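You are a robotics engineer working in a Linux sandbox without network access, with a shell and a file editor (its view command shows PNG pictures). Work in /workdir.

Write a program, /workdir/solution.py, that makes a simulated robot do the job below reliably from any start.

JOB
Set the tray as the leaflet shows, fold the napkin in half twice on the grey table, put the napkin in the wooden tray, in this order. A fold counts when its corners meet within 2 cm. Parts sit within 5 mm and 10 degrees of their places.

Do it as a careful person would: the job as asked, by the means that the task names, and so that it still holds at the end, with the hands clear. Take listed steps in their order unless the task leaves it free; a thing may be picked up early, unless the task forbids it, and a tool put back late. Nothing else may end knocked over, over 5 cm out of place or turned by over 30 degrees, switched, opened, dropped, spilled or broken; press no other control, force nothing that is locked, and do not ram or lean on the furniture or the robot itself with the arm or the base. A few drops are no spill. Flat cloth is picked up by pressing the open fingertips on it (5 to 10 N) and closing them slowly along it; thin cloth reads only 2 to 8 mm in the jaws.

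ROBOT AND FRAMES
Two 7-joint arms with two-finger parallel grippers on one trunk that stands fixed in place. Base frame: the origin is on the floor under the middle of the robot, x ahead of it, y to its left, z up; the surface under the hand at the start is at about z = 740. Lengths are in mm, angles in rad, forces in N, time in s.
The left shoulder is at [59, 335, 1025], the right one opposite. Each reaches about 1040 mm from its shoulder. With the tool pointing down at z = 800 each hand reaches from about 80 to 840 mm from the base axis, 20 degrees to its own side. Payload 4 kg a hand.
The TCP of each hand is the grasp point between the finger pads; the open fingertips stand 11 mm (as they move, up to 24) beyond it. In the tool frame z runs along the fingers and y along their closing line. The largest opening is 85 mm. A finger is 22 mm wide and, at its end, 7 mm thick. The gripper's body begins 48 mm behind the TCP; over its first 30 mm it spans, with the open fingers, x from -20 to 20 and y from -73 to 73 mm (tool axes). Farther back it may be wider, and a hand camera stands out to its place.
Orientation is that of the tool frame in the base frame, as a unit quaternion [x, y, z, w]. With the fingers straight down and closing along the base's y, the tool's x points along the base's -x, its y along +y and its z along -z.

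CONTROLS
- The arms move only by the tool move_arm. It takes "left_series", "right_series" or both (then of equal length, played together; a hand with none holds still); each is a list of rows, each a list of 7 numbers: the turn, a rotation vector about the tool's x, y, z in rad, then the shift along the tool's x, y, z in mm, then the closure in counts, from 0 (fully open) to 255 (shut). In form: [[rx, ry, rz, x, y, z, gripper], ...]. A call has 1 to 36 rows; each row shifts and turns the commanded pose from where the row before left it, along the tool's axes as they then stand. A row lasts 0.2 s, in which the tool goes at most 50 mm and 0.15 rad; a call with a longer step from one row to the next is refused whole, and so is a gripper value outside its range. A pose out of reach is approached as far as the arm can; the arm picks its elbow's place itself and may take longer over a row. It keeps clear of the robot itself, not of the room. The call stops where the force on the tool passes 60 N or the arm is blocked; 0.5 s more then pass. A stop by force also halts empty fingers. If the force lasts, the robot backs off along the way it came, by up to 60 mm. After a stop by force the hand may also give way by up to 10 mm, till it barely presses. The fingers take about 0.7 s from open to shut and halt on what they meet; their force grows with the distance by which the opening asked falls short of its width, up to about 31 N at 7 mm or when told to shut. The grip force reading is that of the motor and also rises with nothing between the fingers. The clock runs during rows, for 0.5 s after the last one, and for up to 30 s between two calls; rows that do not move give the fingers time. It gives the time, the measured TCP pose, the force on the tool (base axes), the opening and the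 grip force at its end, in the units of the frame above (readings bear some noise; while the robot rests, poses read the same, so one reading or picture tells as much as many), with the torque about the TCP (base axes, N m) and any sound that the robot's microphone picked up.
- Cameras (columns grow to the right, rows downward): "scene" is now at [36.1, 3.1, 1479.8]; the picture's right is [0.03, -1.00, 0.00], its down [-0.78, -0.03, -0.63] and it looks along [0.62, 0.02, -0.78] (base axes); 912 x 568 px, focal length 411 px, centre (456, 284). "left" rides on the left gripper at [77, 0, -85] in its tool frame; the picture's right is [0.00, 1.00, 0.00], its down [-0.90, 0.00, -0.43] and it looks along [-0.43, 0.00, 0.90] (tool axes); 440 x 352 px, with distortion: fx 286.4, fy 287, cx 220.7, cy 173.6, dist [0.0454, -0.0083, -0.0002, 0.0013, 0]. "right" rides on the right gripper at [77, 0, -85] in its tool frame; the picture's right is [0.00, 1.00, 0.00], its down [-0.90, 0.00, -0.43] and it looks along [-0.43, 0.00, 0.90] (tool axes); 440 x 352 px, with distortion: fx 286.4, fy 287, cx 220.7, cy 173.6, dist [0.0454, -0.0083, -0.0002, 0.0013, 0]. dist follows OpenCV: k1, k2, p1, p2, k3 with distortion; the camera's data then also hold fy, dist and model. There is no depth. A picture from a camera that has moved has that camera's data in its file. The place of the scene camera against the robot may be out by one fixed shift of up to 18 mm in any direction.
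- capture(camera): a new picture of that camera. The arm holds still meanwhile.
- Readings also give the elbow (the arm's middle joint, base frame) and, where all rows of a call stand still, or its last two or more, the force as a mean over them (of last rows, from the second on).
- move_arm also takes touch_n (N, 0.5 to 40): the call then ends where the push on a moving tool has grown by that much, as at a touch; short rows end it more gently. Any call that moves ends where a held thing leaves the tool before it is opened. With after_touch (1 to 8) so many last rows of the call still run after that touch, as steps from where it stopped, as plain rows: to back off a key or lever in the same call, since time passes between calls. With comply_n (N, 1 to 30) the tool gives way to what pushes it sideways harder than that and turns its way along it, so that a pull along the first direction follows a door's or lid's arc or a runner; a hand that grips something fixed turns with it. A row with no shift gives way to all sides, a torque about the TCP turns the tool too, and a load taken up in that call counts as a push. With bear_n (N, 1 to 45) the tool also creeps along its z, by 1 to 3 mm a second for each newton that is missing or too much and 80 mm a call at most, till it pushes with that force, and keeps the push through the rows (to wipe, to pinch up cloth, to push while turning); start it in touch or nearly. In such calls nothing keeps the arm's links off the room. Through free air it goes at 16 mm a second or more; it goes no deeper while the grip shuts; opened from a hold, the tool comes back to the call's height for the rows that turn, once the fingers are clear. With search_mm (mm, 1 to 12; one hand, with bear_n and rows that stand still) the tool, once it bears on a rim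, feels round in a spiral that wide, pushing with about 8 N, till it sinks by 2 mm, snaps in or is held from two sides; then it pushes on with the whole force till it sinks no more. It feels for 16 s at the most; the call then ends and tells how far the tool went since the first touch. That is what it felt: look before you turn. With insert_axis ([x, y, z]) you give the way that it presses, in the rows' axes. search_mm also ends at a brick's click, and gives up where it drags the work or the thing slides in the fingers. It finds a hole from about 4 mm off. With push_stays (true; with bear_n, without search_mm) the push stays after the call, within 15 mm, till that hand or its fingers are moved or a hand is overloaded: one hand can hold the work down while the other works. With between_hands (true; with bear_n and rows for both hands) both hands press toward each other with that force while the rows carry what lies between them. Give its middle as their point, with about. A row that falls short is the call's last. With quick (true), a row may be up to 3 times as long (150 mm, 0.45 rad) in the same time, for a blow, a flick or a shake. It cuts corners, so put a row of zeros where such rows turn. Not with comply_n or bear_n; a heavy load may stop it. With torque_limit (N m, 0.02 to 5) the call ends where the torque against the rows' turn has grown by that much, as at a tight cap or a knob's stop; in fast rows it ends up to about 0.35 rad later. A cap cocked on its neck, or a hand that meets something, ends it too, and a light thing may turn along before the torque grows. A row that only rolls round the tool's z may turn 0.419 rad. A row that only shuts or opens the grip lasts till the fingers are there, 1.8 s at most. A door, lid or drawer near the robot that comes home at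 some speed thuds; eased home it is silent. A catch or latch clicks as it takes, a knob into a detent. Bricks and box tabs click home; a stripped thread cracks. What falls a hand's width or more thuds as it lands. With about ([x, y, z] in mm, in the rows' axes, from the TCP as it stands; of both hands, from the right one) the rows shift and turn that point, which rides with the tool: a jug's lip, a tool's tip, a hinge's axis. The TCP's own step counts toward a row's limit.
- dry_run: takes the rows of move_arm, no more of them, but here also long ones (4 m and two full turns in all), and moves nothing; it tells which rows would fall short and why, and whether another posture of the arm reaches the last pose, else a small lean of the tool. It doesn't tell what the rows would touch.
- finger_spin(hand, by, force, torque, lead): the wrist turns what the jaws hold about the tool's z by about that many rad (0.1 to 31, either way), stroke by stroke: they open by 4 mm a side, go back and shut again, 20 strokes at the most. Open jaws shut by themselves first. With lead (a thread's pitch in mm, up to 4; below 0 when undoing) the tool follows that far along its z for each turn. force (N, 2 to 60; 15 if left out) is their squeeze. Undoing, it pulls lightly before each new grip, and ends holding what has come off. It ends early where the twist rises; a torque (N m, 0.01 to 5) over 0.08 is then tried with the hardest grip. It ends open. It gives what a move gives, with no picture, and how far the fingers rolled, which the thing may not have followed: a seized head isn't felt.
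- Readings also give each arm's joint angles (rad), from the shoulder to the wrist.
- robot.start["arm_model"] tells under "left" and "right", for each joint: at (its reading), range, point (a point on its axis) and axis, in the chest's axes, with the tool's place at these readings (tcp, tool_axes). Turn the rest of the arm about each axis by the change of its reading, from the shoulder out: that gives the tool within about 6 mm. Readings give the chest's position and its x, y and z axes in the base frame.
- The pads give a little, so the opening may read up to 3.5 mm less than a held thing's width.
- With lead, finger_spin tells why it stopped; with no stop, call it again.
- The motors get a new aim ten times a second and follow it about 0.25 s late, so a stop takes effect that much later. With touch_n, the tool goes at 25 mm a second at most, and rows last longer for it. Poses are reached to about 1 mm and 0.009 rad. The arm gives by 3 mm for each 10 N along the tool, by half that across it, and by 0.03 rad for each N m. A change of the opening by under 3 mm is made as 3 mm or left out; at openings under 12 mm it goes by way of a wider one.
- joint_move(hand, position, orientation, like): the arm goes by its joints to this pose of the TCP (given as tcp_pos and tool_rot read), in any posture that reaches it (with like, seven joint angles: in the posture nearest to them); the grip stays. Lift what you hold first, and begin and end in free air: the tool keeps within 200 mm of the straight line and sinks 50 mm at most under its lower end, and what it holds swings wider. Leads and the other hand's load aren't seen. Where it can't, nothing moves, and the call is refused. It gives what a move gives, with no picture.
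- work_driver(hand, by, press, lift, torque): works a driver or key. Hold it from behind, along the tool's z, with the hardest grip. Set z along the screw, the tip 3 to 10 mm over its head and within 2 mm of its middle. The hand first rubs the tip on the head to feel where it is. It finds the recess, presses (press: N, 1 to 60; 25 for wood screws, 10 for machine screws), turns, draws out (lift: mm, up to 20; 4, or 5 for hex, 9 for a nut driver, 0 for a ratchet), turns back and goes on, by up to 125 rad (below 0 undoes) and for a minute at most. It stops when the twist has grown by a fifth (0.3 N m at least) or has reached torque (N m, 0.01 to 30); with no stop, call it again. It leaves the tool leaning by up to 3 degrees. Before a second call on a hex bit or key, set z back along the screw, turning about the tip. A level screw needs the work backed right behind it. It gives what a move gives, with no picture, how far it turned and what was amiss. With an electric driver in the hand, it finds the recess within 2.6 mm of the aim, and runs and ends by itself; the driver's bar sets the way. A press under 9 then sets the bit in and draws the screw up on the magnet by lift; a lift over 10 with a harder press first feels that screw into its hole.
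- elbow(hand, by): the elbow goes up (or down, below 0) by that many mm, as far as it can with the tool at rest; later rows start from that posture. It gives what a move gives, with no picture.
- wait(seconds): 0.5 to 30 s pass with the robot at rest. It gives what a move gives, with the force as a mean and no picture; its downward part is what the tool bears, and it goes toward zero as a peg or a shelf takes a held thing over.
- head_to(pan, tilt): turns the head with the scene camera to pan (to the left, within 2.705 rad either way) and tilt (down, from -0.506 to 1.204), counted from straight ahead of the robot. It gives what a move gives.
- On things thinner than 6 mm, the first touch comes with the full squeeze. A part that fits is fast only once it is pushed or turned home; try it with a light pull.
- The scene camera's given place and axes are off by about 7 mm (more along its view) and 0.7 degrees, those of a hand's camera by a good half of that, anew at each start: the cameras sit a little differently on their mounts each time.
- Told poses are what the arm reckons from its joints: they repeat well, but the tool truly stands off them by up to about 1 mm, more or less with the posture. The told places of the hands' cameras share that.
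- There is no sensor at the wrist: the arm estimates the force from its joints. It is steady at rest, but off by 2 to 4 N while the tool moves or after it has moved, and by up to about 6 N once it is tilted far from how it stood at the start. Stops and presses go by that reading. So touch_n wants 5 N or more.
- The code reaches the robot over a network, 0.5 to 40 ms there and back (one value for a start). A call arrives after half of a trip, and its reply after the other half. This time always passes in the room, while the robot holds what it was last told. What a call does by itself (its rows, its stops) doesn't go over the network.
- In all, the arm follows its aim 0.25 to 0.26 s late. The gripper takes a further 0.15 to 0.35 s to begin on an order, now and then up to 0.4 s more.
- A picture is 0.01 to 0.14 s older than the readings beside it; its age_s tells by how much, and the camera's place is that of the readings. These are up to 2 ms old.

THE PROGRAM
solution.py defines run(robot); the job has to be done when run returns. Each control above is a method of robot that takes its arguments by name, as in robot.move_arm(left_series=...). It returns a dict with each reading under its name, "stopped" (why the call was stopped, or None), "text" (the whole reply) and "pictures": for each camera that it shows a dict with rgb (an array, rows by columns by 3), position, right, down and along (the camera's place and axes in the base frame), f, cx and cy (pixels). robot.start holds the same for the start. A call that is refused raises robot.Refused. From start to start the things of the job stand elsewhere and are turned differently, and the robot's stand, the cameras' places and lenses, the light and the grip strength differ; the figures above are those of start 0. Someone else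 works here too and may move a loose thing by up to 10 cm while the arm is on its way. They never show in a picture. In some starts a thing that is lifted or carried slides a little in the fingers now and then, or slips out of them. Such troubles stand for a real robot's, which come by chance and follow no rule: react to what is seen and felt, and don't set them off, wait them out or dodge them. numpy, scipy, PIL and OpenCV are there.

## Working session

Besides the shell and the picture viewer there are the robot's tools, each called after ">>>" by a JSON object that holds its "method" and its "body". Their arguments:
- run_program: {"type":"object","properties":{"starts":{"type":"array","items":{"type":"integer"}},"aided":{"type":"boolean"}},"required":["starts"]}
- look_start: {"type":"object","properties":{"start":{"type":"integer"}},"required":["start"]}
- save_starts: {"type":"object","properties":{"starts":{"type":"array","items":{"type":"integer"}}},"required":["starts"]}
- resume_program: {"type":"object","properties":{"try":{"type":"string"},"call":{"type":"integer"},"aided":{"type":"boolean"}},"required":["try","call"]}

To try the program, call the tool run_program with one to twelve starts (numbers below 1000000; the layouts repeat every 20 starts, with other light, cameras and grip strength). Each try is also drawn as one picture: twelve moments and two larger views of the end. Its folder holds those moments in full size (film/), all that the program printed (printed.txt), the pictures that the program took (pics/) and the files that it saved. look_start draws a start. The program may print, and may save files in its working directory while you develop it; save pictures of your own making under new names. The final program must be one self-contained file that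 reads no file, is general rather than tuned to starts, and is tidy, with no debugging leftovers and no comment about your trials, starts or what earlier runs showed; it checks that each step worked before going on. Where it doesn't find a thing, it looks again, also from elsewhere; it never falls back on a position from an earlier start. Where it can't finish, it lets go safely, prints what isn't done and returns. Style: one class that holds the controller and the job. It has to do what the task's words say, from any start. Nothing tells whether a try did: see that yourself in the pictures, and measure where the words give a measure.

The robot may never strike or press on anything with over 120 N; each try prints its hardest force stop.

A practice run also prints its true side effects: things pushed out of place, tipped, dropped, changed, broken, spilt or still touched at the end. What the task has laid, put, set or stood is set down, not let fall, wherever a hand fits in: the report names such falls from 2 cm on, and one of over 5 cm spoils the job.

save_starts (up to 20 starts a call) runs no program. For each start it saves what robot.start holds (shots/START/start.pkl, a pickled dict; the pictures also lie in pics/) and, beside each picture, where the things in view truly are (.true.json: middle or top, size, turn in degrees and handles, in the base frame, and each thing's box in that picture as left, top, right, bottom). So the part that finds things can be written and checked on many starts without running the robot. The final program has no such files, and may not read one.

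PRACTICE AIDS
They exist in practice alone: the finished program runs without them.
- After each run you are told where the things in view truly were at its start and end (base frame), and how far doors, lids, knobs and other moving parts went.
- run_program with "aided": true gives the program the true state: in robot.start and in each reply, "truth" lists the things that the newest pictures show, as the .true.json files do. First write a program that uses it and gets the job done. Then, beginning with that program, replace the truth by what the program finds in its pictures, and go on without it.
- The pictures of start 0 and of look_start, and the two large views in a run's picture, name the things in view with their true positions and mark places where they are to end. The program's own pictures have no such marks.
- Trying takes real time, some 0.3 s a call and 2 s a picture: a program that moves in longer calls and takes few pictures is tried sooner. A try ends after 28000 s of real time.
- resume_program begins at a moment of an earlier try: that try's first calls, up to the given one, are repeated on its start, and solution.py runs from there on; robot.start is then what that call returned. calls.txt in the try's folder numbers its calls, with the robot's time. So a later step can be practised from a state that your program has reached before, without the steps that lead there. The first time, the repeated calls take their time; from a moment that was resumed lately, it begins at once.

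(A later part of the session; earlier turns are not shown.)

```bash
cd /workdir && cat tools/mk2.sh && tools/mk2.sh && cp src/final.txt solution.py && awk 'length>120' src/[a-z]_*.py; wc -l src/*.py solution.py; cat src/e_napkin.py
```

```text
#!/bin/bash
cd /workdir; cat src/[a-z]_*.py > src/final.txt; cat src/final.txt src/dev.py $1 > solution.py; python3 -m py_compile solution.py
   190 src/a_head.py
   112 src/b_motion.py
   188 src/c_vision.py
   456 src/d_tray.py
   130 src/dev.py
   363 src/e_napkin.py
    30 src/z_tail.py
  1339 solution.py
  2808 total

    # ------------------------------------------------------------------ seeing the napkin

    @staticmethod
    def cloth_in(view):
        """Where the view shows the napkin, with its light stripes filled in."""
        kernel = np.ones((int(8 * view.scale) * 2 + 1,) * 2)
        return cv2.morphologyEx(np.uint8(view.hues["cloth"] & view.seen), cv2.MORPH_CLOSE, kernel)

    def outline(self, pic, around, reach, height=0.0):
        """The napkin as this picture shows it within reach of a place, or None.

        Its corners run near right, near left, far left, far right. Lengths are those of its
        right and left side, widths those of its near and far side.
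        """
        view = self.overhead(pic, around - reach, around + reach)
        rims = cv2.findContours(self.cloth_in(view), cv2.RETR_EXTERNAL, cv2.CHAIN_APPROX_NONE)[0]
        rims = [rim for rim in rims if cv2.contourArea(rim) > (70 * view.scale) ** 2]
        if not rims:
            return None
        i, j = max(rims, key=cv2.contourArea)[:, 0, ::-1].T
        foot = np.array([view.foot.real, view.foot.imag])
        points = foot + (view.low + np.c_[i, j] / view.scale - foot) * (1 - height / view.height)
        yaw = wrap(4 * np.radians(cv2.minAreaRect(np.float32(points))[2])) / 4
        axes = np.array([toward(yaw), left_of(toward(yaw))])
        corners = []
        for signs in ((-1, -1), (-1, 1), (1, 1), (1, -1)):
            out = points @ axes[:, :2].T * signs
            corners.append(out[out.sum(1) > out.sum(1).max() - 20].max(0) * signs @ axes + TABLE * Z)
        corners = np.array(corners)
        return Record(corners=corners, middle=corners.mean(0), view=view,
                      yaw=heading(corners[2:].sum(0) - corners[:2].sum(0)),
                      lengths=apart(corners[[0, 1]], corners[[3, 2]]), widths=apart(corners[[0, 3]], corners[[1, 2]]),
                      whole=cv2.erode(np.uint8(view.seen), np.ones((5, 5)), borderValue=0)[i, j].all())

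    def spot_napkin(self):
        """The napkin's rough place, by the head's camera."""
        for pan in (0.3, 0.0, 0.6, -0.4):
            self.now = self.robot.head_to(pan=pan, tilt=0.95)
            napkin = self.outline(self.picture("scene"), np.array([self.front + 300, 100, TABLE]), 560)
            if napkin:
                return napkin.middle
        raise RuntimeError("the napkin was not found")

    def see_napkin(self, around, distance, height=0.0):
        """Measures the napkin with the right camera, which looks again till it sees all of it."""
        for more in (0, 50, 50, 50, 0):
            target = around - 0.24 * distance * Y
            pic = self.look("right", target, distance, np.pi / 2 - heading(target - SHOULDER["right"]), 0.6)
            napkin = self.outline(pic, around, 320, height)
            if napkin and napkin.whole:
                return napkin
            around = napkin.middle if napkin else self.spot_napkin()
            distance = max(distance + more, 1.6 * napkin.widths.max() if napkin else 470)
        raise RuntimeError("the napkin could not be seen whole")

    @staticmethod
    def folds(napkin):
        """How often the napkin is neatly folded in half, by its outline; None if it lies otherwise."""
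        for count, (length, width) in enumerate(NAPKIN / np.array([(1, 1), (1, 2), (2, 2)])):
            if abs(np.r_[napkin.lengths - length, napkin.widths - width]).max() < 24:
                return count
        return None

    def lies_as_seen(self, napkin):
        """Whether the right camera still shows the napkin where it was measured."""
        view = self.overhead(self.picture("right"), napkin.middle - 220, napkin.middle + 220)
        at = (napkin.middle[:2] + grid(*[np.arange(-200, 200, 4)] * 2)) @ [1, 1j]
        at = at[self.sample(view, view.seen, at) & self.sample(napkin.view, napkin.view.seen, at)]
        before, now = (self.sample(each, self.cloth_in(each), at) for each in (napkin.view, view))
        return (before != now).sum() < 0.17 * before.sum()

    def far_side(self, strip):
        """The far right corner of the strip under its raised half, and how much farther the left one lies."""
        pic, corner = self.picture("right"), strip.corners[3]
        pic.gap = None
        view = self.overhead(pic, corner - (25, 25, 0), corner + (45, 140, 0))
        points = view.low + np.argwhere(self.cloth_in(view)) / view.scale
        left, out = points[points[:, 1] > corner[1] + 115], points @ (1, -1)
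        if not len(left) or out.max() < corner @ (1, -1, 0) - 25:
            return corner, 0.0
        right = points[out > out.max() - 20]
        return np.array([right[:, 0].max(), right[:, 1].min(), TABLE]), left[:, 0].max() - right[:, 0].max()

    # ------------------------------------------------------------------ handling cloth

    def reach(self, hand, point, axes, opening=0.0, sway=None):
        """The pose with the fingertips at the point, leant along sway as far as the arm needs."""
        sway = unit(flat(SHOULDER[hand] - point if sway is None else sway))
        for lean in sorted(np.arange(-1.2, 1.2, 0.02), key=abs):
            leant = tilted(axes, lean * sway)
            position = point - fingertip(opening) * leant[:, 2]
            if NEAREST < self.stretch(hand, position, leant) < FARTHEST:
                return position, leant
        raise RuntimeError(f"the napkin is out of the {hand} arm's reach")

    @staticmethod
    def lower_tip_at(point, axes, opening):
        """The pose with the lower one of the two fingertips at the point."""
        downward = -np.sign(axes[2, 1]) * axes[:, 1]
        return point - fingertip(opening) * axes[:, 2] - downward * opening / 2, axes

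    def tips(self, hand):
        """Where the shut fingertips are."""
        position, axes = self.pose(hand)
        return position + fingertip(0) * axes[:, 2]

    def has_cloth(self, *hands):
        return all(self.opening(hand) > 0.8 for hand in hands)

    def follow(self, stages, step):
        """Takes the hands through stages, each a pose for one hand or both.

        They go on where cloth that goes slack reads as a lost load, or one arm has yet to make
        room for the other.
        """
        for stage in stages:
            if "left" in stage and self.now["left_elbow"][1] > SHOULDER["left"][1] + 20:
                self.now = self.robot.elbow(hand="left", by=100)  # up, and so in from the wall
            for slack in (12, 12, 20, 20):
                stopped = self.move({hand: [pose] for hand, pose in stage.items()}, step=step)
                if stopped and "left the tool" not in stopped:
                    raise RuntimeError(f"the arms were stopped at the napkin: {stopped}")
                if not stopped and all(np.linalg.norm(self.pose(hand)[0] - stage[hand][0]) < slack for hand in stage):
                    break
            else:
                raise RuntimeError("the arms could not go on with the napkin")

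    def press(self, poses, opening):
        """Sets the open fingertips down from above these poses and bears on the cloth."""
        self.follow([{hand: (position + height * Z, axes, opening) for hand, (position, axes) in poses.items()}
                     for height in (40, 0)], 15)
        self.move({hand: [(None, None, None, 5)] for hand in poses}, bear_n=PRESS)

    def lift_off(self, *hands):
        self.move({hand: [(self.pose(hand)[0] + 100 * Z,), (None, None, OPEN)] for hand in hands})

    def drag(self, way, opening):
        """The left hand presses on the cloth and slides it along a way of points and yaws."""
        poses = [self.reach("left", point + 9 * Z, tool(yaw), opening, toward(yaw)) for point, yaw in way]
        self.park("right")
        self.travel("left", poses[0][0] + 150 * Z, poses[0][1])
        self.press({"left": poses[0]}, opening)
        sunk = (self.pose("left")[0] - poses[0][0]) * Z
        self.go("left", *[(position + sunk, axes) for position, axes in poses[1:]], step=9, turn=0.05, bear_n=PRESS)
        self.lift_off("left")
        self.park("left")

    def pinch(self, poses):
        """Pinches up a tuck at each pose. After a miss it spreads the cloth out again."""
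        openings = [*np.linspace(PINCH, 13, 9), 0]
        self.press(poses, PINCH)
        self.move({hand: [(None, None, opening) for opening in openings[1:]] + [(None, None, None, 2)]
                   for hand in poses}, bear_n=PRESS)
        if self.has_cloth(*poses):
            return True
        self.move({hand: [(None, None, opening) for opening in openings[-2::-1]] for hand in poses}, bear_n=PRESS)
        self.lift_off(*poses)
        return False

    def clamp(self, y):
        """The right hand takes the corners that stand over the table's edge at y, by their faces."""
        def pose(ahead, height, opening=64):
            return self.lower_tip_at(point + ahead * toward(CLAMP_HEADING) + height * Z, axes, opening) + (opening,)

        point, axes = np.array([self.front - 16, y + CLAMP_DEPTH, TABLE]), pointing(CLAMP_HEADING, CLAMP_LEAN)
        self.travel("right", pose(-40, 140)[0], axes, most_twist=np.pi / 2)
        stopped = self.go("right", pose(-42, -5), pose(-42, -38))
        if not stopped and not self.go("right", pose(-6, -38), pose(0, -2), step=12):
            self.go("right", *[pose(0, -2, opening) for opening in np.repeat((48, 32, 16), 2)], (None, None, 0))
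            if self.has_cloth("right"):
                return True
        self.go("right", pose(0, -12, 30), pose(-42, -12, 30), pose(-42, 140, OPEN))
        return False

    def unclamp(self, *way):
        """Opens the right hand over its lower finger and draws that out by these shifts."""
        start, axes = self.tips("right"), self.pose("right")[1]
        self.go("right", self.lower_tip_at(start, axes, 14), (None, None, 14))
        self.go("right", *[self.lower_tip_at(start + shift, axes, 14) for shift in way], step=9)
        self.grip("right", OPEN)

    # ------------------------------------------------------------------ folding the napkin

    def place_for_folding(self, napkin):
        """Middle and yaw for the open napkin at which the hands reach its near and far side."""
        near, y, yaw = napkin.corners[:2].mean(0), self.lane + 120, 0.1
        reach = SHOULDER["right"][0] - 15 + np.sqrt((FARTHEST - 17) ** 2 - (y - SHOULDER["right"][1]) ** 2)
        return np.array([max(self.front + 20, min(near[0], reach)), y, TABLE]) + NAPKIN / 2 * toward(yaw), yaw

    def shift_napkin(self, napkin, middle, yaw):
        """Drags the open napkin there, by the spot at which it also turns most nearly as it should."""
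        plans = []
        for spot in np.r_[-125 + 1j * np.arange(-110, 70, 10), np.arange(-110, 30, 10) - 125j]:
            start = napkin.middle + abs(spot) * toward(np.angle(spot) + napkin.yaw)
            shift = middle + abs(spot) * toward(np.angle(spot) + yaw) - start
            turned = napkin.yaw
            for _ in range(10):
                lever = abs(spot) * left_of(toward(np.angle(spot) + turned))
                turned += lever @ shift / 10 / ((0.383 * NAPKIN) ** 2 + abs(spot) ** 2)
            cost = abs(turned - yaw) - 0.1 * unit(start - napkin.middle) @ unit(shift)
            plans.append((cost, [(start, napkin.yaw), (start + shift, turned)]))
        self.drag(min(plans, key=lambda plan: plan[0])[1], 50)

    def fold_first(self, napkin):
        """Lifts the open napkin by its middle line, so that it hangs in half, and lays it down so.

        The hands keep the lean with which they pinched and come down at a flat slope, or the cloth
        would buckle at the fingers.
        """
        def stage(middle, yaw, height, holding=True):
            return {hand: self.reach(hand, middle + side * (half + 2) * toward(yaw) + height * Z,
                                     tool(yaw, holding * tool_angles(poses[hand][1])[1]))
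                    for hand, side in zip(HANDS, (1, -1))}

        middle, yaw = napkin.middle, napkin.yaw
        half, hang = napkin.lengths.mean() / 2 - 15, (NAPKIN - PINCH) / 2
        poses = {hand: self.reach(hand, middle + side * half * toward(yaw) + 10 * Z, tool(yaw), PINCH, toward(yaw))
                 for hand, side in zip(HANDS, (1, -1))}
        self.travel("left", poses["left"][0] + 150 * Z, poses["left"][1])
        self.travel("right", poses["right"][0] + 140 * Z - 110 * Y, poses["right"][1])
        if not self.lies_as_seen(napkin) or not self.pinch(poses):
            return
        self.follow([stage(middle, yaw, height) for height in (30, hang + 30)], 15)
        edge = np.array([max(self.front + 5, 290) + NAPKIN / 2, max(self.lane - 20, 100), TABLE])
        arc = ((-5, hang + 25), (10, hang), (60, hang - 35), (hang + 2, 30), (hang + 22, 19), (hang + 42, 8))
        self.follow([stage(edge + y * Y, 0, height) for y, height in arc], 13)
        self.move({hand: [(None, None, 30)] for hand in HANDS})
        self.follow([stage(edge + (hang + 62) * Y, 0, height, holding=False) for height in (50, 90)], 20)
        self.go("right", (self.pose("right")[0] + 80 * Z - 150 * Y, None, OPEN), step=35)
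        self.grip("left", OPEN)

    def pull_over_edge(self, strip):
        """The left hand pulls the strip by its tuck till the near corners overhang. Gives the strip then."""
        self.go("left", (self.pose("left")[0] + 8 * Z,))
        for _ in range(3):
            strip = self.see_napkin(strip.middle, 310)
            near, far = strip.corners[[0, 3]]
            short = (far - (NAPKIN + 2) * unit(far - near))[0] - (self.front - OVERHANG)
            if short < 4:
                break
            tuck = flat(self.tips("left")) + short * (0.4 * Y - X) + (TABLE + 8) * Z
            self.follow([{"left": self.reach("left", tuck, self.pose("left")[1], sway=X)}], 9)
        return strip

    def fold_second(self, strip):
        """Turns the strip's near half over like a page: the left hand holds the crease, the right the corners."""
        def stage(point, turn, lead=0.0):
            right = pointing(CLAMP_HEADING, CLAMP_LEAN) @ Rotation.from_rotvec(0.86 * turn * Z).as_matrix()
            tuck = point + (20 * np.cos(turn) + 15 * turn / np.pi + lead, span, -20 * np.sin(turn) - 5 * (turn > 3))
            return {"right": self.reach("right", point, right),
                    "left": self.reach("left", tuck, tilted(tool(np.pi / 2), 0.2 * turn / np.pi * X), sway=X)}

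        along = unit(strip.corners[3] - strip.corners[0])
        point = strip.corners[0] + (PINCH / 2 + 1) * along + (NAPKIN / 2 - 16) * left_of(along)
        pose = self.reach("left", point + 9 * Z, tool(heading(left_of(along))), PINCH, left_of(along))
        self.travel("left", pose[0] + 150 * Z, pose[1])
        if not self.pinch({"left": pose}):
            return
        for _ in range(2):
            strip = self.pull_over_edge(strip)
            if self.clamp(strip.corners[0, 1] + 1):
                break
        else:
            raise RuntimeError("the napkin's corners could not be taken")
        start, depth = flat(self.tips("right")) + TABLE * Z, CLAMP_DEPTH + 6
        span, length = self.tips("left")[1] - start[1] + 3, strip.corners[3, 0] - start[0]
        rise = ((0.03, 40, 0.3, 0), (0.2, 100, 0.9, 0), (0.4, 125, 1.5, 0), (0.565, 115, 2.1, 12))
        self.follow([stage(start + (share * length, 0, height), turn, lead) for share, height, turn, lead in rise], 15)
        fall = ((-87, 75, 2.6), (-52, 35, 2.9))
        self.follow([stage(strip.corners[3] + (x, depth, height), turn, 12) for x, height, turn in fall], 12)
        corner, slant = self.far_side(strip)
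        self.follow([stage(corner + (-24, depth, 17), np.pi, slant - 2)], 12)
        self.smooth_tuck()
        self.unclamp(4 * Z - 43 * toward(CLAMP_HEADING), 70 * Z - 55 * toward(CLAMP_HEADING))
        self.lift_off("left")

    def smooth_tuck(self):
        """The left hand lets its tuck go and strokes it flat, just above the cloth below."""
        def pose(x, height):
            return self.reach("left", tuck + x * X + (9 + height) * Z, tool(np.pi / 2), sway=X)

        tuck, position = flat(self.tips("left")) + TABLE * Z, self.pose("left")[0]
        self.go("left", (position + 6 * Z,), (None, None, 40), (position + 45 * Z,))
        self.go("left", (*pose(-25, 40), 0), (None, None, None, 2))
        self.go("left", pose(-25, 0), (None, None, None, 2), pose(65, 0), step=8)

    def fold_napkin(self):
        """Folds till the napkin lies in quarters, looking after each move."""
        tray = self.on_tray(*box(0, 0, 380, 230, 0, corner=0).T[:3])
        self.lane = max(self.holder.at[1] + 100, tray[:, 1].max() + 45)
        self.park("left")
        napkin = self.see_napkin(self.spot_napkin(), 470)
        for _ in range(9):
            folds, around, distance = self.folds(napkin), napkin.middle, 470
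            if folds == 2:
                self.napkin = napkin
                return
            if folds == 1:
                self.fold_second(napkin)
                around, distance = self.tips("left") * (X + Y) + np.array([-100, -60, TABLE]), 280
            elif folds == 0:
                around, yaw = self.place_for_folding(napkin)
                if apart(around, napkin.middle) > 30 or abs(yaw - napkin.yaw) > 0.2:
                    self.shift_napkin(napkin, around, yaw)
                else:
                    self.fold_first(napkin)
                    around, distance = self.tips("left") * Y + np.array([max(self.front, 285) + 155, -100, TABLE]), 310
            else:
                break
            self.park("left")
            napkin = self.see_napkin(around, distance)
        raise RuntimeError("the napkin does not lie neatly folded")

    # ------------------------------------------------------------------ stowing the napkin

    def slide_to_edge(self, square, turn):
        """Slides the folded napkin, turning it, till its near side overhangs. Gives it as it then lies."""
        goal = np.array([self.front - OVERHANG - 6 + NAPKIN / 4, max(self.lane + 100, 220), TABLE])
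        for _ in range(3):
            start = square.corners[3] + (NAPKIN / 4 + 3) * np.sqrt(2) * toward(square.yaw + 3 * np.pi / 4)
            if not turn and abs(start - goal)[0] < 7 and abs(square.yaw) < 0.15:
                break
            yaws = np.linspace(0, turn - square.yaw, 6) - turn / 2
            self.drag([(point + 12 * left_of(toward(yaw)), yaw)
                       for point, yaw in zip(np.linspace(start, goal, 6), yaws)], 80)
            square, turn = self.see_napkin(goal, 280), 0
        return square

    def lay_in_tray(self):
        """Lifts the clamped napkin so that it hangs flat from its corners, and lays it down across the compartment."""
        def stage(point, direction, dip, skew=0.0):
            axes = tilted(pointing(direction, np.pi / 2), dip * toward(direction + skew))
            return {"right": self.reach("right", point, axes)}

        hang, start = 185, flat(self.tips("right")) + TABLE * Z
        aloft = start + 70 * unit(X + Y) + (hang + 110) * Z
        self.follow([stage(start + x * unit(X + Y) + height * Z, CLAMP_HEADING, np.pi / 2 - CLAMP_LEAN)
                     for x, height in ((15, 35), (60, 130))] + [stage(aloft, 1.15, 0.47)], 18)
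        self.travel("right", *stage(aloft, 0.2, 1.5, -0.6)["right"])  # by the joints, as the wrist passes straight
        yaw = wrap(2 * self.tray.yaw + np.pi) / 2
        end = self.on_tray(*COMPARTMENT, TRAY_FLOOR) - 37 * toward(yaw) + 60 * left_of(toward(yaw))
        arc = ((hang + 17, hang + 100, 1.45, -0.6), (hang + 17, hang + 10, 1.45, -0.6), (hang + 5, hang, 1.45, -0.6),
               (hang - 40, hang - 35, 1.45, -0.6), (64, 67, 1.3, -0.6), (28, 32, 1.1, -0.3), (0, 12, 1.07, 0))
        stages = [stage(end + x * toward(yaw - 0.85) + z * Z, yaw - 0.3, dip, skew) for x, z, dip, skew in arc]
        self.follow(stages[:2], 22)
        self.follow(stages[2:], 13)
        self.unclamp(*[height * Z - x * toward(yaw - 0.2) for x, height in ((25, 6), (50, 35), (50, 90))])

    def stow_napkin(self):
        """Carries the folded napkin into the tray's compartment by its four loose corners."""
        square = self.napkin
        for turn in (-np.pi / 2, 0, 0):
            square = self.slide_to_edge(square, turn)
            if self.clamp(square.corners[0, 1] + 3):
                break
            square = self.see_napkin(square.middle, 280)
        else:
            raise RuntimeError("the folded napkin could not be taken")
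        self.lay_in_tray()
        square = self.see_napkin(self.on_tray(*COMPARTMENT, 0), 280, TRAY_FLOOR)
        if self.folds(square) != 2 or self.off_tray(square.corners).max() > 0:
            raise RuntimeError("the napkin does not lie neatly in the tray")
```

```bash
cd /workdir && cat src/a_head.py src/b_motion.py src/z_tail.py; cat exp/b1.py exp/p.py exp/n4.py; cat tools/cz.py
```

```text
"""Set the breakfast tray, fold the napkin in half twice and lay it in the tray.

Lengths are in mm, angles in rad, forces in N; places are in the robot's base frame.
"""
from operator import itemgetter
from types import SimpleNamespace as Record

import cv2
import numpy as np
from scipy.ndimage import map_coordinates
from scipy.optimize import least_squares
from scipy.spatial.transform import Rotation

X, Y, Z = np.eye(3)
TABLE = 740.0

# The robot.
HANDS = ("left", "right")
SHOULDER = {"left": np.array([59, 335, 1025.0]), "right": np.array([59, -335, 1025.0])}
UPPER_ARM, FOREARM, HAND = 420.8, 314.3, 309.0
NEAREST, FARTHEST = 265.0, 712.0  # usable distances from shoulder to wrist
CAMERA_AT, CAMERA_AXIS = np.array([77, 0, -85.0]), np.array([-0.43, 0, 0.903])
OPEN = 85.0


def unit(v):
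    return np.asarray(v, float) / np.linalg.norm(v)


def flat(v):
    return np.array([v[0], v[1], 0.0])


def left_of(v):
    return np.array([-v[1], v[0], 0.0])


def heading(v):
    return np.arctan2(v[1], v[0])


def toward(angle):
    return np.array([np.cos(angle), np.sin(angle), 0.0])


def wrap(angle):
    return (angle + np.pi) % (2 * np.pi) - np.pi


def apart(a, b):
    """Level distance between points."""
    return np.linalg.norm(np.asarray(a)[..., :2] - np.asarray(b)[..., :2], axis=-1)


def grid(*axes):
    return np.stack(np.meshgrid(*axes, indexing="ij"), -1).reshape(-1, len(axes)).astype(float)


def tool(yaw, lean=0.0, side=0.0):
    """Tool axes: fingers down, camera toward yaw, leaning away from the camera and sideways."""
    c, s = np.cos(yaw), np.sin(yaw)
    return np.array([[c, s, 0], [s, -c, 0], [0, 0, -1]]) @ Rotation.from_rotvec([side, lean, 0]).as_matrix()


def tool_angles(axes):
    """Yaw, lean and side of these tool axes."""
    up = axes.T @ -Z
    axis = np.cross(up, Z)
    tilt = axis * np.arctan2(np.linalg.norm(axis), up[2]) / max(np.linalg.norm(axis), 1e-9)
    upright = axes @ Rotation.from_rotvec(-tilt).as_matrix()
    return np.array([heading(upright[:, 0]), tilt[1], tilt[0]])


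def tilted(axes, lean):
    """The axes with the wrist leant along a level vector, by its length."""
    return Rotation.from_rotvec(np.cross(Z, flat(lean))).as_matrix() @ axes


def pointing(direction, lean):
    """Tool axes with the fingers leaning out toward a direction, one of them above the other."""
    return tilted(tool(direction + np.pi / 2), -lean * toward(direction))


def fingertip(opening):
    """How far the fingertips stand beyond the TCP."""
    return np.sqrt(56.8 ** 2 - (37 - (OPEN - opening) / 2) ** 2) - 32


def ring(x, y, rx, ry, height, count=20):
    """Points of an ellipse, each as x, y, height and the angle of its outward normal."""
    a = np.arange(count) * 2 * np.pi / count
    normal = np.arctan2(rx * np.sin(a), ry * np.cos(a))
    return np.c_[x + rx * np.cos(a), y + ry * np.sin(a), np.full(count, height), normal]


def circles(*sizes):
    return np.vstack([np.zeros((0, 4))] + [ring(0, 0, r, r, height) for r, height in sizes])


def box(x, y, length, width, height, step=7, corner=3):
    """Points of a rectangle without its rounded corners, in the form that ring gives."""
    def spread(size):
        return np.linspace(corner - size / 2, size / 2 - corner, max(2, round(size / step)))
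    points = []
    for s in (-1, 1):
        points += [(x + t, y + s * width / 2, height, s * np.pi / 2) for t in spread(length)]
        points += [(x + s * length / 2, y + t, height, (1 - s) * np.pi / 2) for t in spread(width)]
    return np.array(points)


# The tray, in its own frame: x toward the insert, y toward the row of pots.
POT_PLACES = {"mustard pot": (150, 78.5), "pepper pot": (100, 78.5), "salt pot": (50, 78.5)}
CUP_PLACES = ((62, 2.3), (62, -71.8))
SPOON_PLACES = ((118, -32.8), (158, -32.8))
COMPARTMENT, INSERT_EDGE = (-80, 0), 21
SIDINGS = grid([-145, -15], [-48, 48])  # places in the compartment for a part that is in the way
TRAY_FLOOR, RECESS_FLOOR, INSERT_TOP, TRAY_RIM = 8.0, 12.0, 16.0, 22.0
LID_SEAT, EGG_SEAT, HOLDER_SEAT = 27.0, 16.0, 4.0  # heights above the foot of what bears them
RECESSES = np.vstack([ring(*at, 18, 18, INSERT_TOP, 24) for at in POT_PLACES.values()]
                     + [ring(*at, 24.5, 24.5, INSERT_TOP, 24) for at in CUP_PLACES]
                     + [box(*at, 27, 114, INSERT_TOP, corner=9) for at in SPOON_PLACES])


def shape_of(hue, rims, height, discs, body=None, seam=None, spots=None, width=0.0, pivot=13.0, offset=0.0):
    """How a kind of thing looks and how it is gripped; heights count from its foot."""
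    return Record(
        hue=hue, height=height,
        rims=rims,  # edges that show when it is upright
        discs=discs,  # x and radius of the discs that stand for it as an obstacle
        body=body,  # radius and height along the profile of a round thing
        seam=seam,  # those of a line round it that tells its ends apart
        spots=spots,  # points of any other thing that have its hue
        width=width,  # between the fingers
        pivot=pivot,  # height of the grip, which a tilt is taken to be about
        offset=offset,  # of the grip along its x
        sinking=pivot - width / 2)  # how much lower the pivot is when the thing lies on its side


BOWL, HANDLE = 37.0, -20.5  # their middles along a spoon
SHAPES = {
    "cup": shape_of("blue", circles((20.4, 35.5), (11, 15)), 36, [(0, 24)], width=48, pivot=28,
                    body=[(23, 35.5), (21, 0)]),
    "mustard": shape_of("red", circles((17.4, 33.5), (14.1, 33.5)), 34, [(0, 17.5)], width=35, pivot=25,
                        body=[(17, 34), (13, 0)]),
    "egg": shape_of("grey", circles(), 56, [(0, 21.5)], width=43, pivot=30,
                    body=[(2.5, 55.5), (7.5, 53.7), (12.1, 50.3), (16.1, 45.4), (19.2, 39.3), (21.1, 32.5),
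                          (21.7, 25.3), (20.9, 18.9), (18.9, 13), (15.7, 7.8), (11.6, 3.7), (6.8, 0.9)]),
    "shaker": shape_of("grey", circles((11.1, 56)), 57, [(0, 15)], width=30, pivot=36,
                       body=[(10.8, 57.3), (14.3, 53.5), (15.2, 47), (13.4, 0)], seam=[(15, 44.3)]),
    "lid": shape_of("red", np.vstack([ring(0, 0, 17.3, 17.3, 8, 32), ring(0, 0, 7, 7, 21, 8)]), 28, [(0, 17.5)],
                    width=14, pivot=21, spots=circles((12, 10))),
    "spoon": shape_of("yellow", np.vstack([ring(BOWL, 0, 15.5, 11, 6), box(HANDLE, 0, 64, 12, 14)]), 16,
                      [(-45, 8), (-30, 8), (-15, 8), (3, 8), (BOWL, 14)], width=12, offset=-8,
                      spots=box(HANDLE, 0, 54, 4, 16)),
    "bowl": shape_of("grey", ring(BOWL, 0, 15.5, 11, 6), 8, [], spots=ring(BOWL, 0, 8, 5, 5, 8)),
    "holder": shape_of("grey", box(0, 0, 132, 60, 18, corner=10), 18, [(x, 33) for x in (-42, -14, 14, 42)],
                       spots=box(0, 0, 120, 50, 18, 30)),
    "tray": shape_of("wood", np.vstack([RECESSES[::3], box(0, 0, 380, 230, TRAY_RIM - 3, 20, 20)]), TRAY_RIM, [],
                     spots=box(0, 0, 320, 170, INSERT_TOP, 60, 20)),
}
PART_COUNTS = {"cup": 2, "mustard": 1, "lid": 1, "spoon": 2, "egg": 2, "shaker": 2}
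GOOD_MATCH = {"cup": 0.3, "mustard": 0.4, "lid": 0.42, "spoon": 0.4, "bowl": 0.35, "egg": 0.35, "shaker": 0.3}
GOOD_LYING_MATCH = 0.43
STILL_THERE = 0.25  # least match of a part that has been set
LEAST_TILT = 0.12  # an egg that leans less counts as upright

# The napkin.
NAPKIN = 303.0  # length of a side
PINCH, PRESS = 45.0, 8.0  # opening and force for pinching up a tuck
OVERHANG = 26.0  # how far corners stand over the table's edge to be clamped
CLAMP_DEPTH = 28.0  # how far the fingertips pass them
CLAMP_HEADING, CLAMP_LEAN = np.pi / 2 - 0.2, 0.9


class BreakfastJob:
    """The controller and the job. A step that cannot be finished raises RuntimeError."""

    def __init__(self, robot):
        self.robot = robot
        self.now = robot.start
        self.asked = dict.fromkeys(HANDS, OPEN)  # the opening last asked of each gripper
        self.mount = {camera: np.zeros(6) for camera in HANDS + ("scene",)}  # camera corrections
        self.grey = {}  # the table's colour in each camera
        self.front = None  # x of the table's front edge
        self.tray = None
        self.holder = None
        self.parts = []
        self.napkin = None
        self.lane = None  # y from which on the table is free for the napkin

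    # ------------------------------------------------------------------ motion

    def pose(self, hand):
        return (np.array(self.now[hand + "_tcp_pos"], float),
                Rotation.from_quat(self.now[hand + "_tool_rot"]).as_matrix())

    def opening(self, hand):
        return self.now[hand + "_gripper_width"]

    def waypoints(self, hand, way):
        """States (position, tool angles, opening) from the present one along the way.

        A waypoint is (position, axes, opening, least number of rows); what is None or left
        out stays. The yaw keeps within half a turn of the arm's direction, as the wrist does.
        """
        last = [*self.pose(hand), self.asked[hand]]
        states = []
        for point in [()] + list(way):
            for i, value in enumerate(point[:3]):
                if value is not None:
                    last[i] = value
            angles, arm = tool_angles(last[1]), heading(last[0] - SHOULDER[hand])
            angles[0] = arm + wrap(angles[0] - arm)
            states.append(np.r_[last[0], angles, last[2]])
        return states

    def move(self, ways, step=25.0, turn=0.12, **options):
        """Moves each hand along its way, in step with the other. Tells why it stopped, if so."""
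        states = {hand: self.waypoints(hand, way) for hand, way in ways.items()}
        rows = {hand: [] for hand in ways}
        for i, points in enumerate(zip(*ways.values())):
            changes = np.array([path[i + 1] - path[i] for path in states.values()])
            count = int(np.ceil(max(np.linalg.norm(changes[:, :3], axis=1).max() / step,
                                    np.linalg.norm(changes[:, 3:6], axis=1).max() / turn,
                                    *[point[3] if len(point) > 3 else 1 for point in points])))
            for hand, path in states.items():
                between = np.linspace(path[i], path[i + 1], count + 1)
                for a, b in zip(between, between[1:]):
                    axes = tool(*a[3:6])
                    spin = Rotation.from_matrix(axes.T @ tool(*b[3:6])).as_rotvec()
                    closure = np.clip(3 * (OPEN - b[6]), 0, 255)
                    rows[hand].append(np.r_[spin, axes.T @ (b[:3] - a[:3]), closure].tolist())
        for hand, path in states.items():
            self.asked[hand] = path[-1][6]
        for i in range(0, len(next(iter(rows.values()))), 36):
            series = {hand + "_series": its[i:i + 36] for hand, its in rows.items()}
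            self.now = self.robot.move_arm(**series, **options)
            if self.now["stopped"]:
                return self.now["stopped"]
        return None

    def go(self, hand, *way, **options):
        return self.move({hand: way}, **options)

    def grip(self, hand, opening):
        self.go(hand, (None, None, opening))

    @staticmethod
    def stretch(hand, position, axes):
        return np.linalg.norm(position - HAND * axes[:, 2] - SHOULDER[hand])

    @staticmethod
    def posture(hand, position, axes, most_twist=np.pi):
        """Joint angles near this pose with the elbow straight above the arm's line.

        The wrist bends the other way where the forearm would twist by more than most_twist.
        """
        wrist = position - HAND * axes[:, 2] - SHOULDER[hand]
        span = np.clip(np.linalg.norm(wrist), NEAREST - 20, UPPER_ARM + FOREARM - 2)
        arm, mirror = heading(wrist), 1 if hand == "right" else -1
        lift = (np.arctan2(np.hypot(*wrist[:2]), wrist[2])
                - np.arccos((UPPER_ARM ** 2 + span ** 2 - FOREARM ** 2) / (2 * UPPER_ARM * span)))
        bend = np.arccos((span ** 2 - UPPER_ARM ** 2 - FOREARM ** 2) / (2 * UPPER_ARM * FOREARM))
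        rest = Rotation.from_euler("ZY", [arm, lift + bend]).inv() * Rotation.from_matrix(axes)
        twist, pitch, roll = rest.as_euler("ZYZ")
        if abs(twist) > most_twist:
            twist, pitch, roll = wrap(twist + np.pi), -pitch, roll + np.pi
        return np.array([mirror * arm, lift, 0, bend, -mirror * twist, pitch, mirror * wrap(np.pi - roll)])

    def travel(self, hand, position, axes, most_twist=2.2):
        """Takes a hand to a pose through the free air above everything on the table."""
        safe = TABLE + 155
        here = self.pose(hand)[0]
        if here[2] < safe - 5:
            self.go(hand, (flat(here) + safe * Z,), step=35)
        above = flat(position) + max(position[2], safe) * Z
        try:
            self.now = self.robot.joint_move(hand=hand, position=above.tolist(),
                                             orientation=Rotation.from_matrix(axes).as_quat().tolist(),
                                             like=self.posture(hand, above, axes, most_twist).tolist())
            stopped = self.now["stopped"]
        except self.robot.Refused:
            stopped = self.go(hand, (above, axes), step=40)
        if not stopped and position[2] < safe:
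            stopped = self.go(hand, (position, axes), step=35)
        if stopped:
            raise RuntimeError(f"the {hand} arm was stopped on its way: {stopped}")

    def park(self, hand):
        """Stretches the arm out high at its own side, clear of the other and of the head's view."""
        self.travel(hand, np.array([740, SHOULDER[hand][1], 1140]), tool(0, 0.95))

    def viewpoint(self, hand, target, distance, yaw=0.0, lean=0.3):
        """A pose in reach with the camera aimed at the target; yaw counts from the arm's direction."""
        outward = unit(flat(target - SHOULDER[hand]))
        for extra in sorted(np.arange(-0.8, 0.9, 0.04), key=abs):
            axes = tilted(tool(heading(outward) + yaw, lean), -extra * outward)
            position = target - axes @ (CAMERA_AXIS * distance + CAMERA_AT)
            if NEAREST + 35 < self.stretch(hand, position, axes) < FARTHEST - 10:
                break
        return position, axes


    # ------------------------------------------------------------------ the job

    def withdraw(self):
        """Sets down whatever the hands still hold and takes them away."""
        holding = [hand for hand in HANDS if self.asked[hand] == 0]
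        if holding:
            self.move({hand: [(flat(self.pose(hand)[0]) + (TABLE + 30) * Z,)] for hand in holding}, touch_n=8)
            self.move({hand: [(None, None, min(self.opening(hand) + 18, OPEN))] for hand in holding})
            self.lift_off(*holding)
        for hand in reversed(HANDS):
            self.park(hand)

    def run(self):
        steps = {"finding the things": self.find_things, "setting the tray": self.set_tray,
                 "folding the napkin": self.fold_napkin, "putting the napkin in the tray": self.stow_napkin}
        try:
            for name, step in list(steps.items()):
                step()
                del steps[name]
        except (RuntimeError, self.robot.Refused) as trouble:
            print(f"Not done: {', '.join(steps)} ({trouble}).")
        try:
            self.withdraw()
        except (RuntimeError, self.robot.Refused) as trouble:
            print(f"The hands could not be taken away ({trouble}).")


def run(robot):
    BreakfastJob(robot).run()
import inspect,textwrap
def patch(name,*pairs):
    src=textwrap.dedent(inspect.getsource(getattr(BreakfastJob,name))) if 0 else SRC[name]
    for a,b in pairs:
        assert a in src,a; src=src.replace(a,b)
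    g={}; exec(src,globals(),g); setattr(BreakfastJob,name,g[name])
def peek(s,t):
    if not PEEK: return
    c=s.tips('right'); back=s.pose('left'); s.go('left',(back[0]+Z*60,))
    s.travel('left',*s.viewpoint('left',flat(c)+np.array([-70,70,TABLE]),330,-0.9,0.3)); pic=s.picture('left'); K=s.nap(); n=s.outline(pic,flat(c)+np.array([-60,50,TABLE]),200)
    if n is not None and K is not None: B=K[2:].mean(0); log('K',t,'p%d'%(s.robot.k-1),'Lr %d Ll %d yaw %.2f'%(apart(n.corners[0],B),n.lengths[1],heading(n.corners[1]-n.corners[0])-np.pi/2),'B-clamp',(B-c)[:2].round(),'A-B',(K[:2].mean(0)-B).round())
    s.travel('left',flat(back[0])+Z*(TABLE+150),back[1])
def back_stroke(s):
    held=flat(s.tips('right'))+TABLE*Z
    def pose(x,h): return s.reach('left',held+x*X+PAR['y']*Y+(PAR['h']+h)*Z,tool(np.pi/2),sway=X)
    s.go('left',(flat(s.pose('left')[0])+(TABLE+85)*Z,))
    r=s.go('left',pose(-35,55),pose(-40,25),step=20); r=r or s.go('left',pose(-48,0),pose(-155,0),step=8)
    log('K stroke',r,s.now['left_force'],s.now['right_force'])
def smooth_tuck(s):
    BreakfastJob.smooth_tuck(s); peek(s,'tuck'); back_stroke(s); peek(s,'back')
Dev.smooth_tuck=smooth_tuck
def stow(s):
    s.slide_once=1; square=s.napkin; goal = np.array([s.front - OVERHANG - 6 + NAPKIN / 4, max(s.lane + 100, 220), TABLE]); turn=-np.pi/2
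    start = square.corners[3] + (NAPKIN / 4 + 3) * np.sqrt(2) * toward(square.yaw + 3 * np.pi / 4)
    yaws = np.linspace(0, turn - square.yaw, 6) - turn / 2
    s.drag([(point + 12 * left_of(toward(yaw)), yaw) for point, yaw in zip(np.linspace(start, goal, 6), yaws)], 80); s.see_napkin(goal,280)
def main(s):
    log('PAR',*PAR.values()); quick(s); s.stow_napkin=lambda:stow(s); s.run()
AWAY=False
PEEK=True
ORDER=[230,250,270,265,253,260,229,262,254,224,231,226]
PAR=dict(x=(-24,-10)[ORDER.index(START)%2],y=45,h=8)
patch('fold_second',("corner + (-24, depth, 17), np.pi, slant - 2)","corner + (PAR['x'], depth, 17), np.pi, slant - 2 - (PAR['x']+24))"))
import glob
def quick(s):
    s.robot.quiet=1; T=lambda n:[t for t in s.robot.start['truth'] if t['name']==n]
    fs=sorted(glob.glob('/workdir/runs/05[08]_start%d/p0[01]*.pkl'%START)); ks=[pickle.load(open(f,'rb')) for f in fs]
    if ks: k=[k for k in ks if k['camera']=='right' and k['mount'].any()][-1]; s.mount['right']=k['mount']; s.grey['right']=k['grey']
    else: s.find_parts=lambda:0; s.find_things()
    s.front=T('grey table')[0]['top'][0]-345; t=T('breakfast tray')[0]; h=T('pulp holder')[0]
    s.learn_grey([s.picture('scene')],(s.front+20,-350),(s.front+130,400))
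    s.tray=Record(at=np.r_[t['centre'][:2],TABLE],yaw=np.radians(t['yaw'])); s.holder=Record(kind='holder',at=np.r_[h['centre'][:2],TABLE],yaw=np.radians(h['yaw']),tilt=0); lane=h['centre'][1]+100
    s.park('left'); s.park('right'); slots=[s.on_tray(62,2-74*i,29) for i in (0,1)]
    for _ in range(5):
        s.robot.capture(camera='scene'); C=[t for t in s.robot.truth if t['name'] in('mustard lid','boiled egg') and t['centre'][1]>=lane-90 and s.off_tray(np.array(t['centre']))>0]
        if not C: break
        c=np.array(C[0]['centre']); egg=C[0]['name']=='boiled egg'
        E=[t['centre'] for t in s.robot.truth if t['name']=='boiled egg']
        z,q,w=(c[2]-10,max(slots,key=lambda q:apart(E,q).min()),43) if egg else (752,s.on_tray(135,0,33),12)
        R=tool(heading(c-SHOULDER['right']),0.3); p=np.r_[c[:2],z]-fingertip(w)*R[:,2]
        s.travel('right',p+Z*150,R); s.go('right',(p+Z*60,R,w+25),(p,),(None,None,w-8,4),(p+Z*100,),step=35)
        R=tool(0,0.3); p=q-fingertip(w)*R[:,2]; s.go('right',(p+Z*80,R),(p,),(None,None,w+25,4),(p+Z*100,),(None,None,OPEN),step=35); s.park('right')
    s.find_things=s.set_tray=lambda:0
def main(s):
    quick(s); s.run()
AWAY=True
import sys,glob,re,pickle,numpy as np
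exec(open('/workdir/src/final.txt').read())
def load(f):
    k=pickle.load(open(f,'rb')); shot=k['pic']; j=BreakfastJob.__new__(BreakfastJob); j.mount={'right':k['mount']}; j.grey={'right':k['grey']}
    pic=Record(camera='right',rgb=shot["rgb"],position=np.array(shot["position"]),axes=np.array([shot["right"],shot["down"],shot["along"]]).T,focal=(shot["f"],shot.get("fy",shot["f"])),centre=(shot["cx"]-0.5,shot["cy"]-0.5),lens=shot.get("dist",np.zeros(5)),gap=OPEN)
    t=[t for t in k['truth'] if t['name']=='napkin'][0]; return j,pic,t
def stripe(j,n,corner,u,v):
    xs=np.arange(18,72,.5); P=corner[:2]+xs[:,None,None]*u[:2]+np.arange(10,24,2)[:,None]*v[:2]
    w=j.sample(n.view,n.view.warm,P@[1,1j],smooth=True).mean(1); w=np.convolve(w,np.ones(17)/17,'valid'); return xs[8+w.argmin()]
if __name__=='__main__':
  R=[]
  for r in sys.argv[1:]:
    for d in sorted(glob.glob('/workdir/runs/%s_*'%r)):
        L=open(d+'/log.txt').read().split('\n'); cl=[i for i,l in enumerate(L) if l.startswith('N clamp True')]
        if len(cl)<2: continue
        num=lambda l:int(re.match(r'N p(\d+)',l)[1]); M=[l for l in L[:cl[1]] if re.match(r'N p\d.* M\d',l)]; E=[l for l in L[cl[1]:] if re.match(r'N p\d.* M\d',l)]
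        if not E: continue
        o=[]
        for l,k,h in((M[0],2,0),(M[-1],3,0),(E[0],0,8)):
            j,pic,t=load(d+'/p%03d.pkl'%num(l)); n=j.outline(pic,np.array(t['centre'],float),320,h); c=n.corners
            u=unit(c[(k+3)%4]-c[k]); v=unit(c[(k+1)%4]-c[k]); K=np.array(t['own_corners'],float); a=(K[0]+K[1]-K[2]-K[3])/2
            o+=[np.linalg.norm(K[:,None]-K,axis=2).max(),a@u,a@v,stripe(j,n,c[k],u,v)-35]
        R.append(o); print(r,d[-3:],*[l[6:] for l in L if l.startswith('PAR')],' | '.join('M%2d a%3d,%3d c%3d'%tuple(np.round(o[i:i+4])) for i in(0,4,8)))
  R=np.array(R); print('mean',R.mean(0).round(1),'\nsd',R.std(0).round(1)); A=np.c_[np.ones(len(R)),R[:,9:11]]; w=np.linalg.lstsq(A,R[:,11],rcond=None)[0]; print(w.round(2),(A@w-R[:,11]).std().round(1))
```

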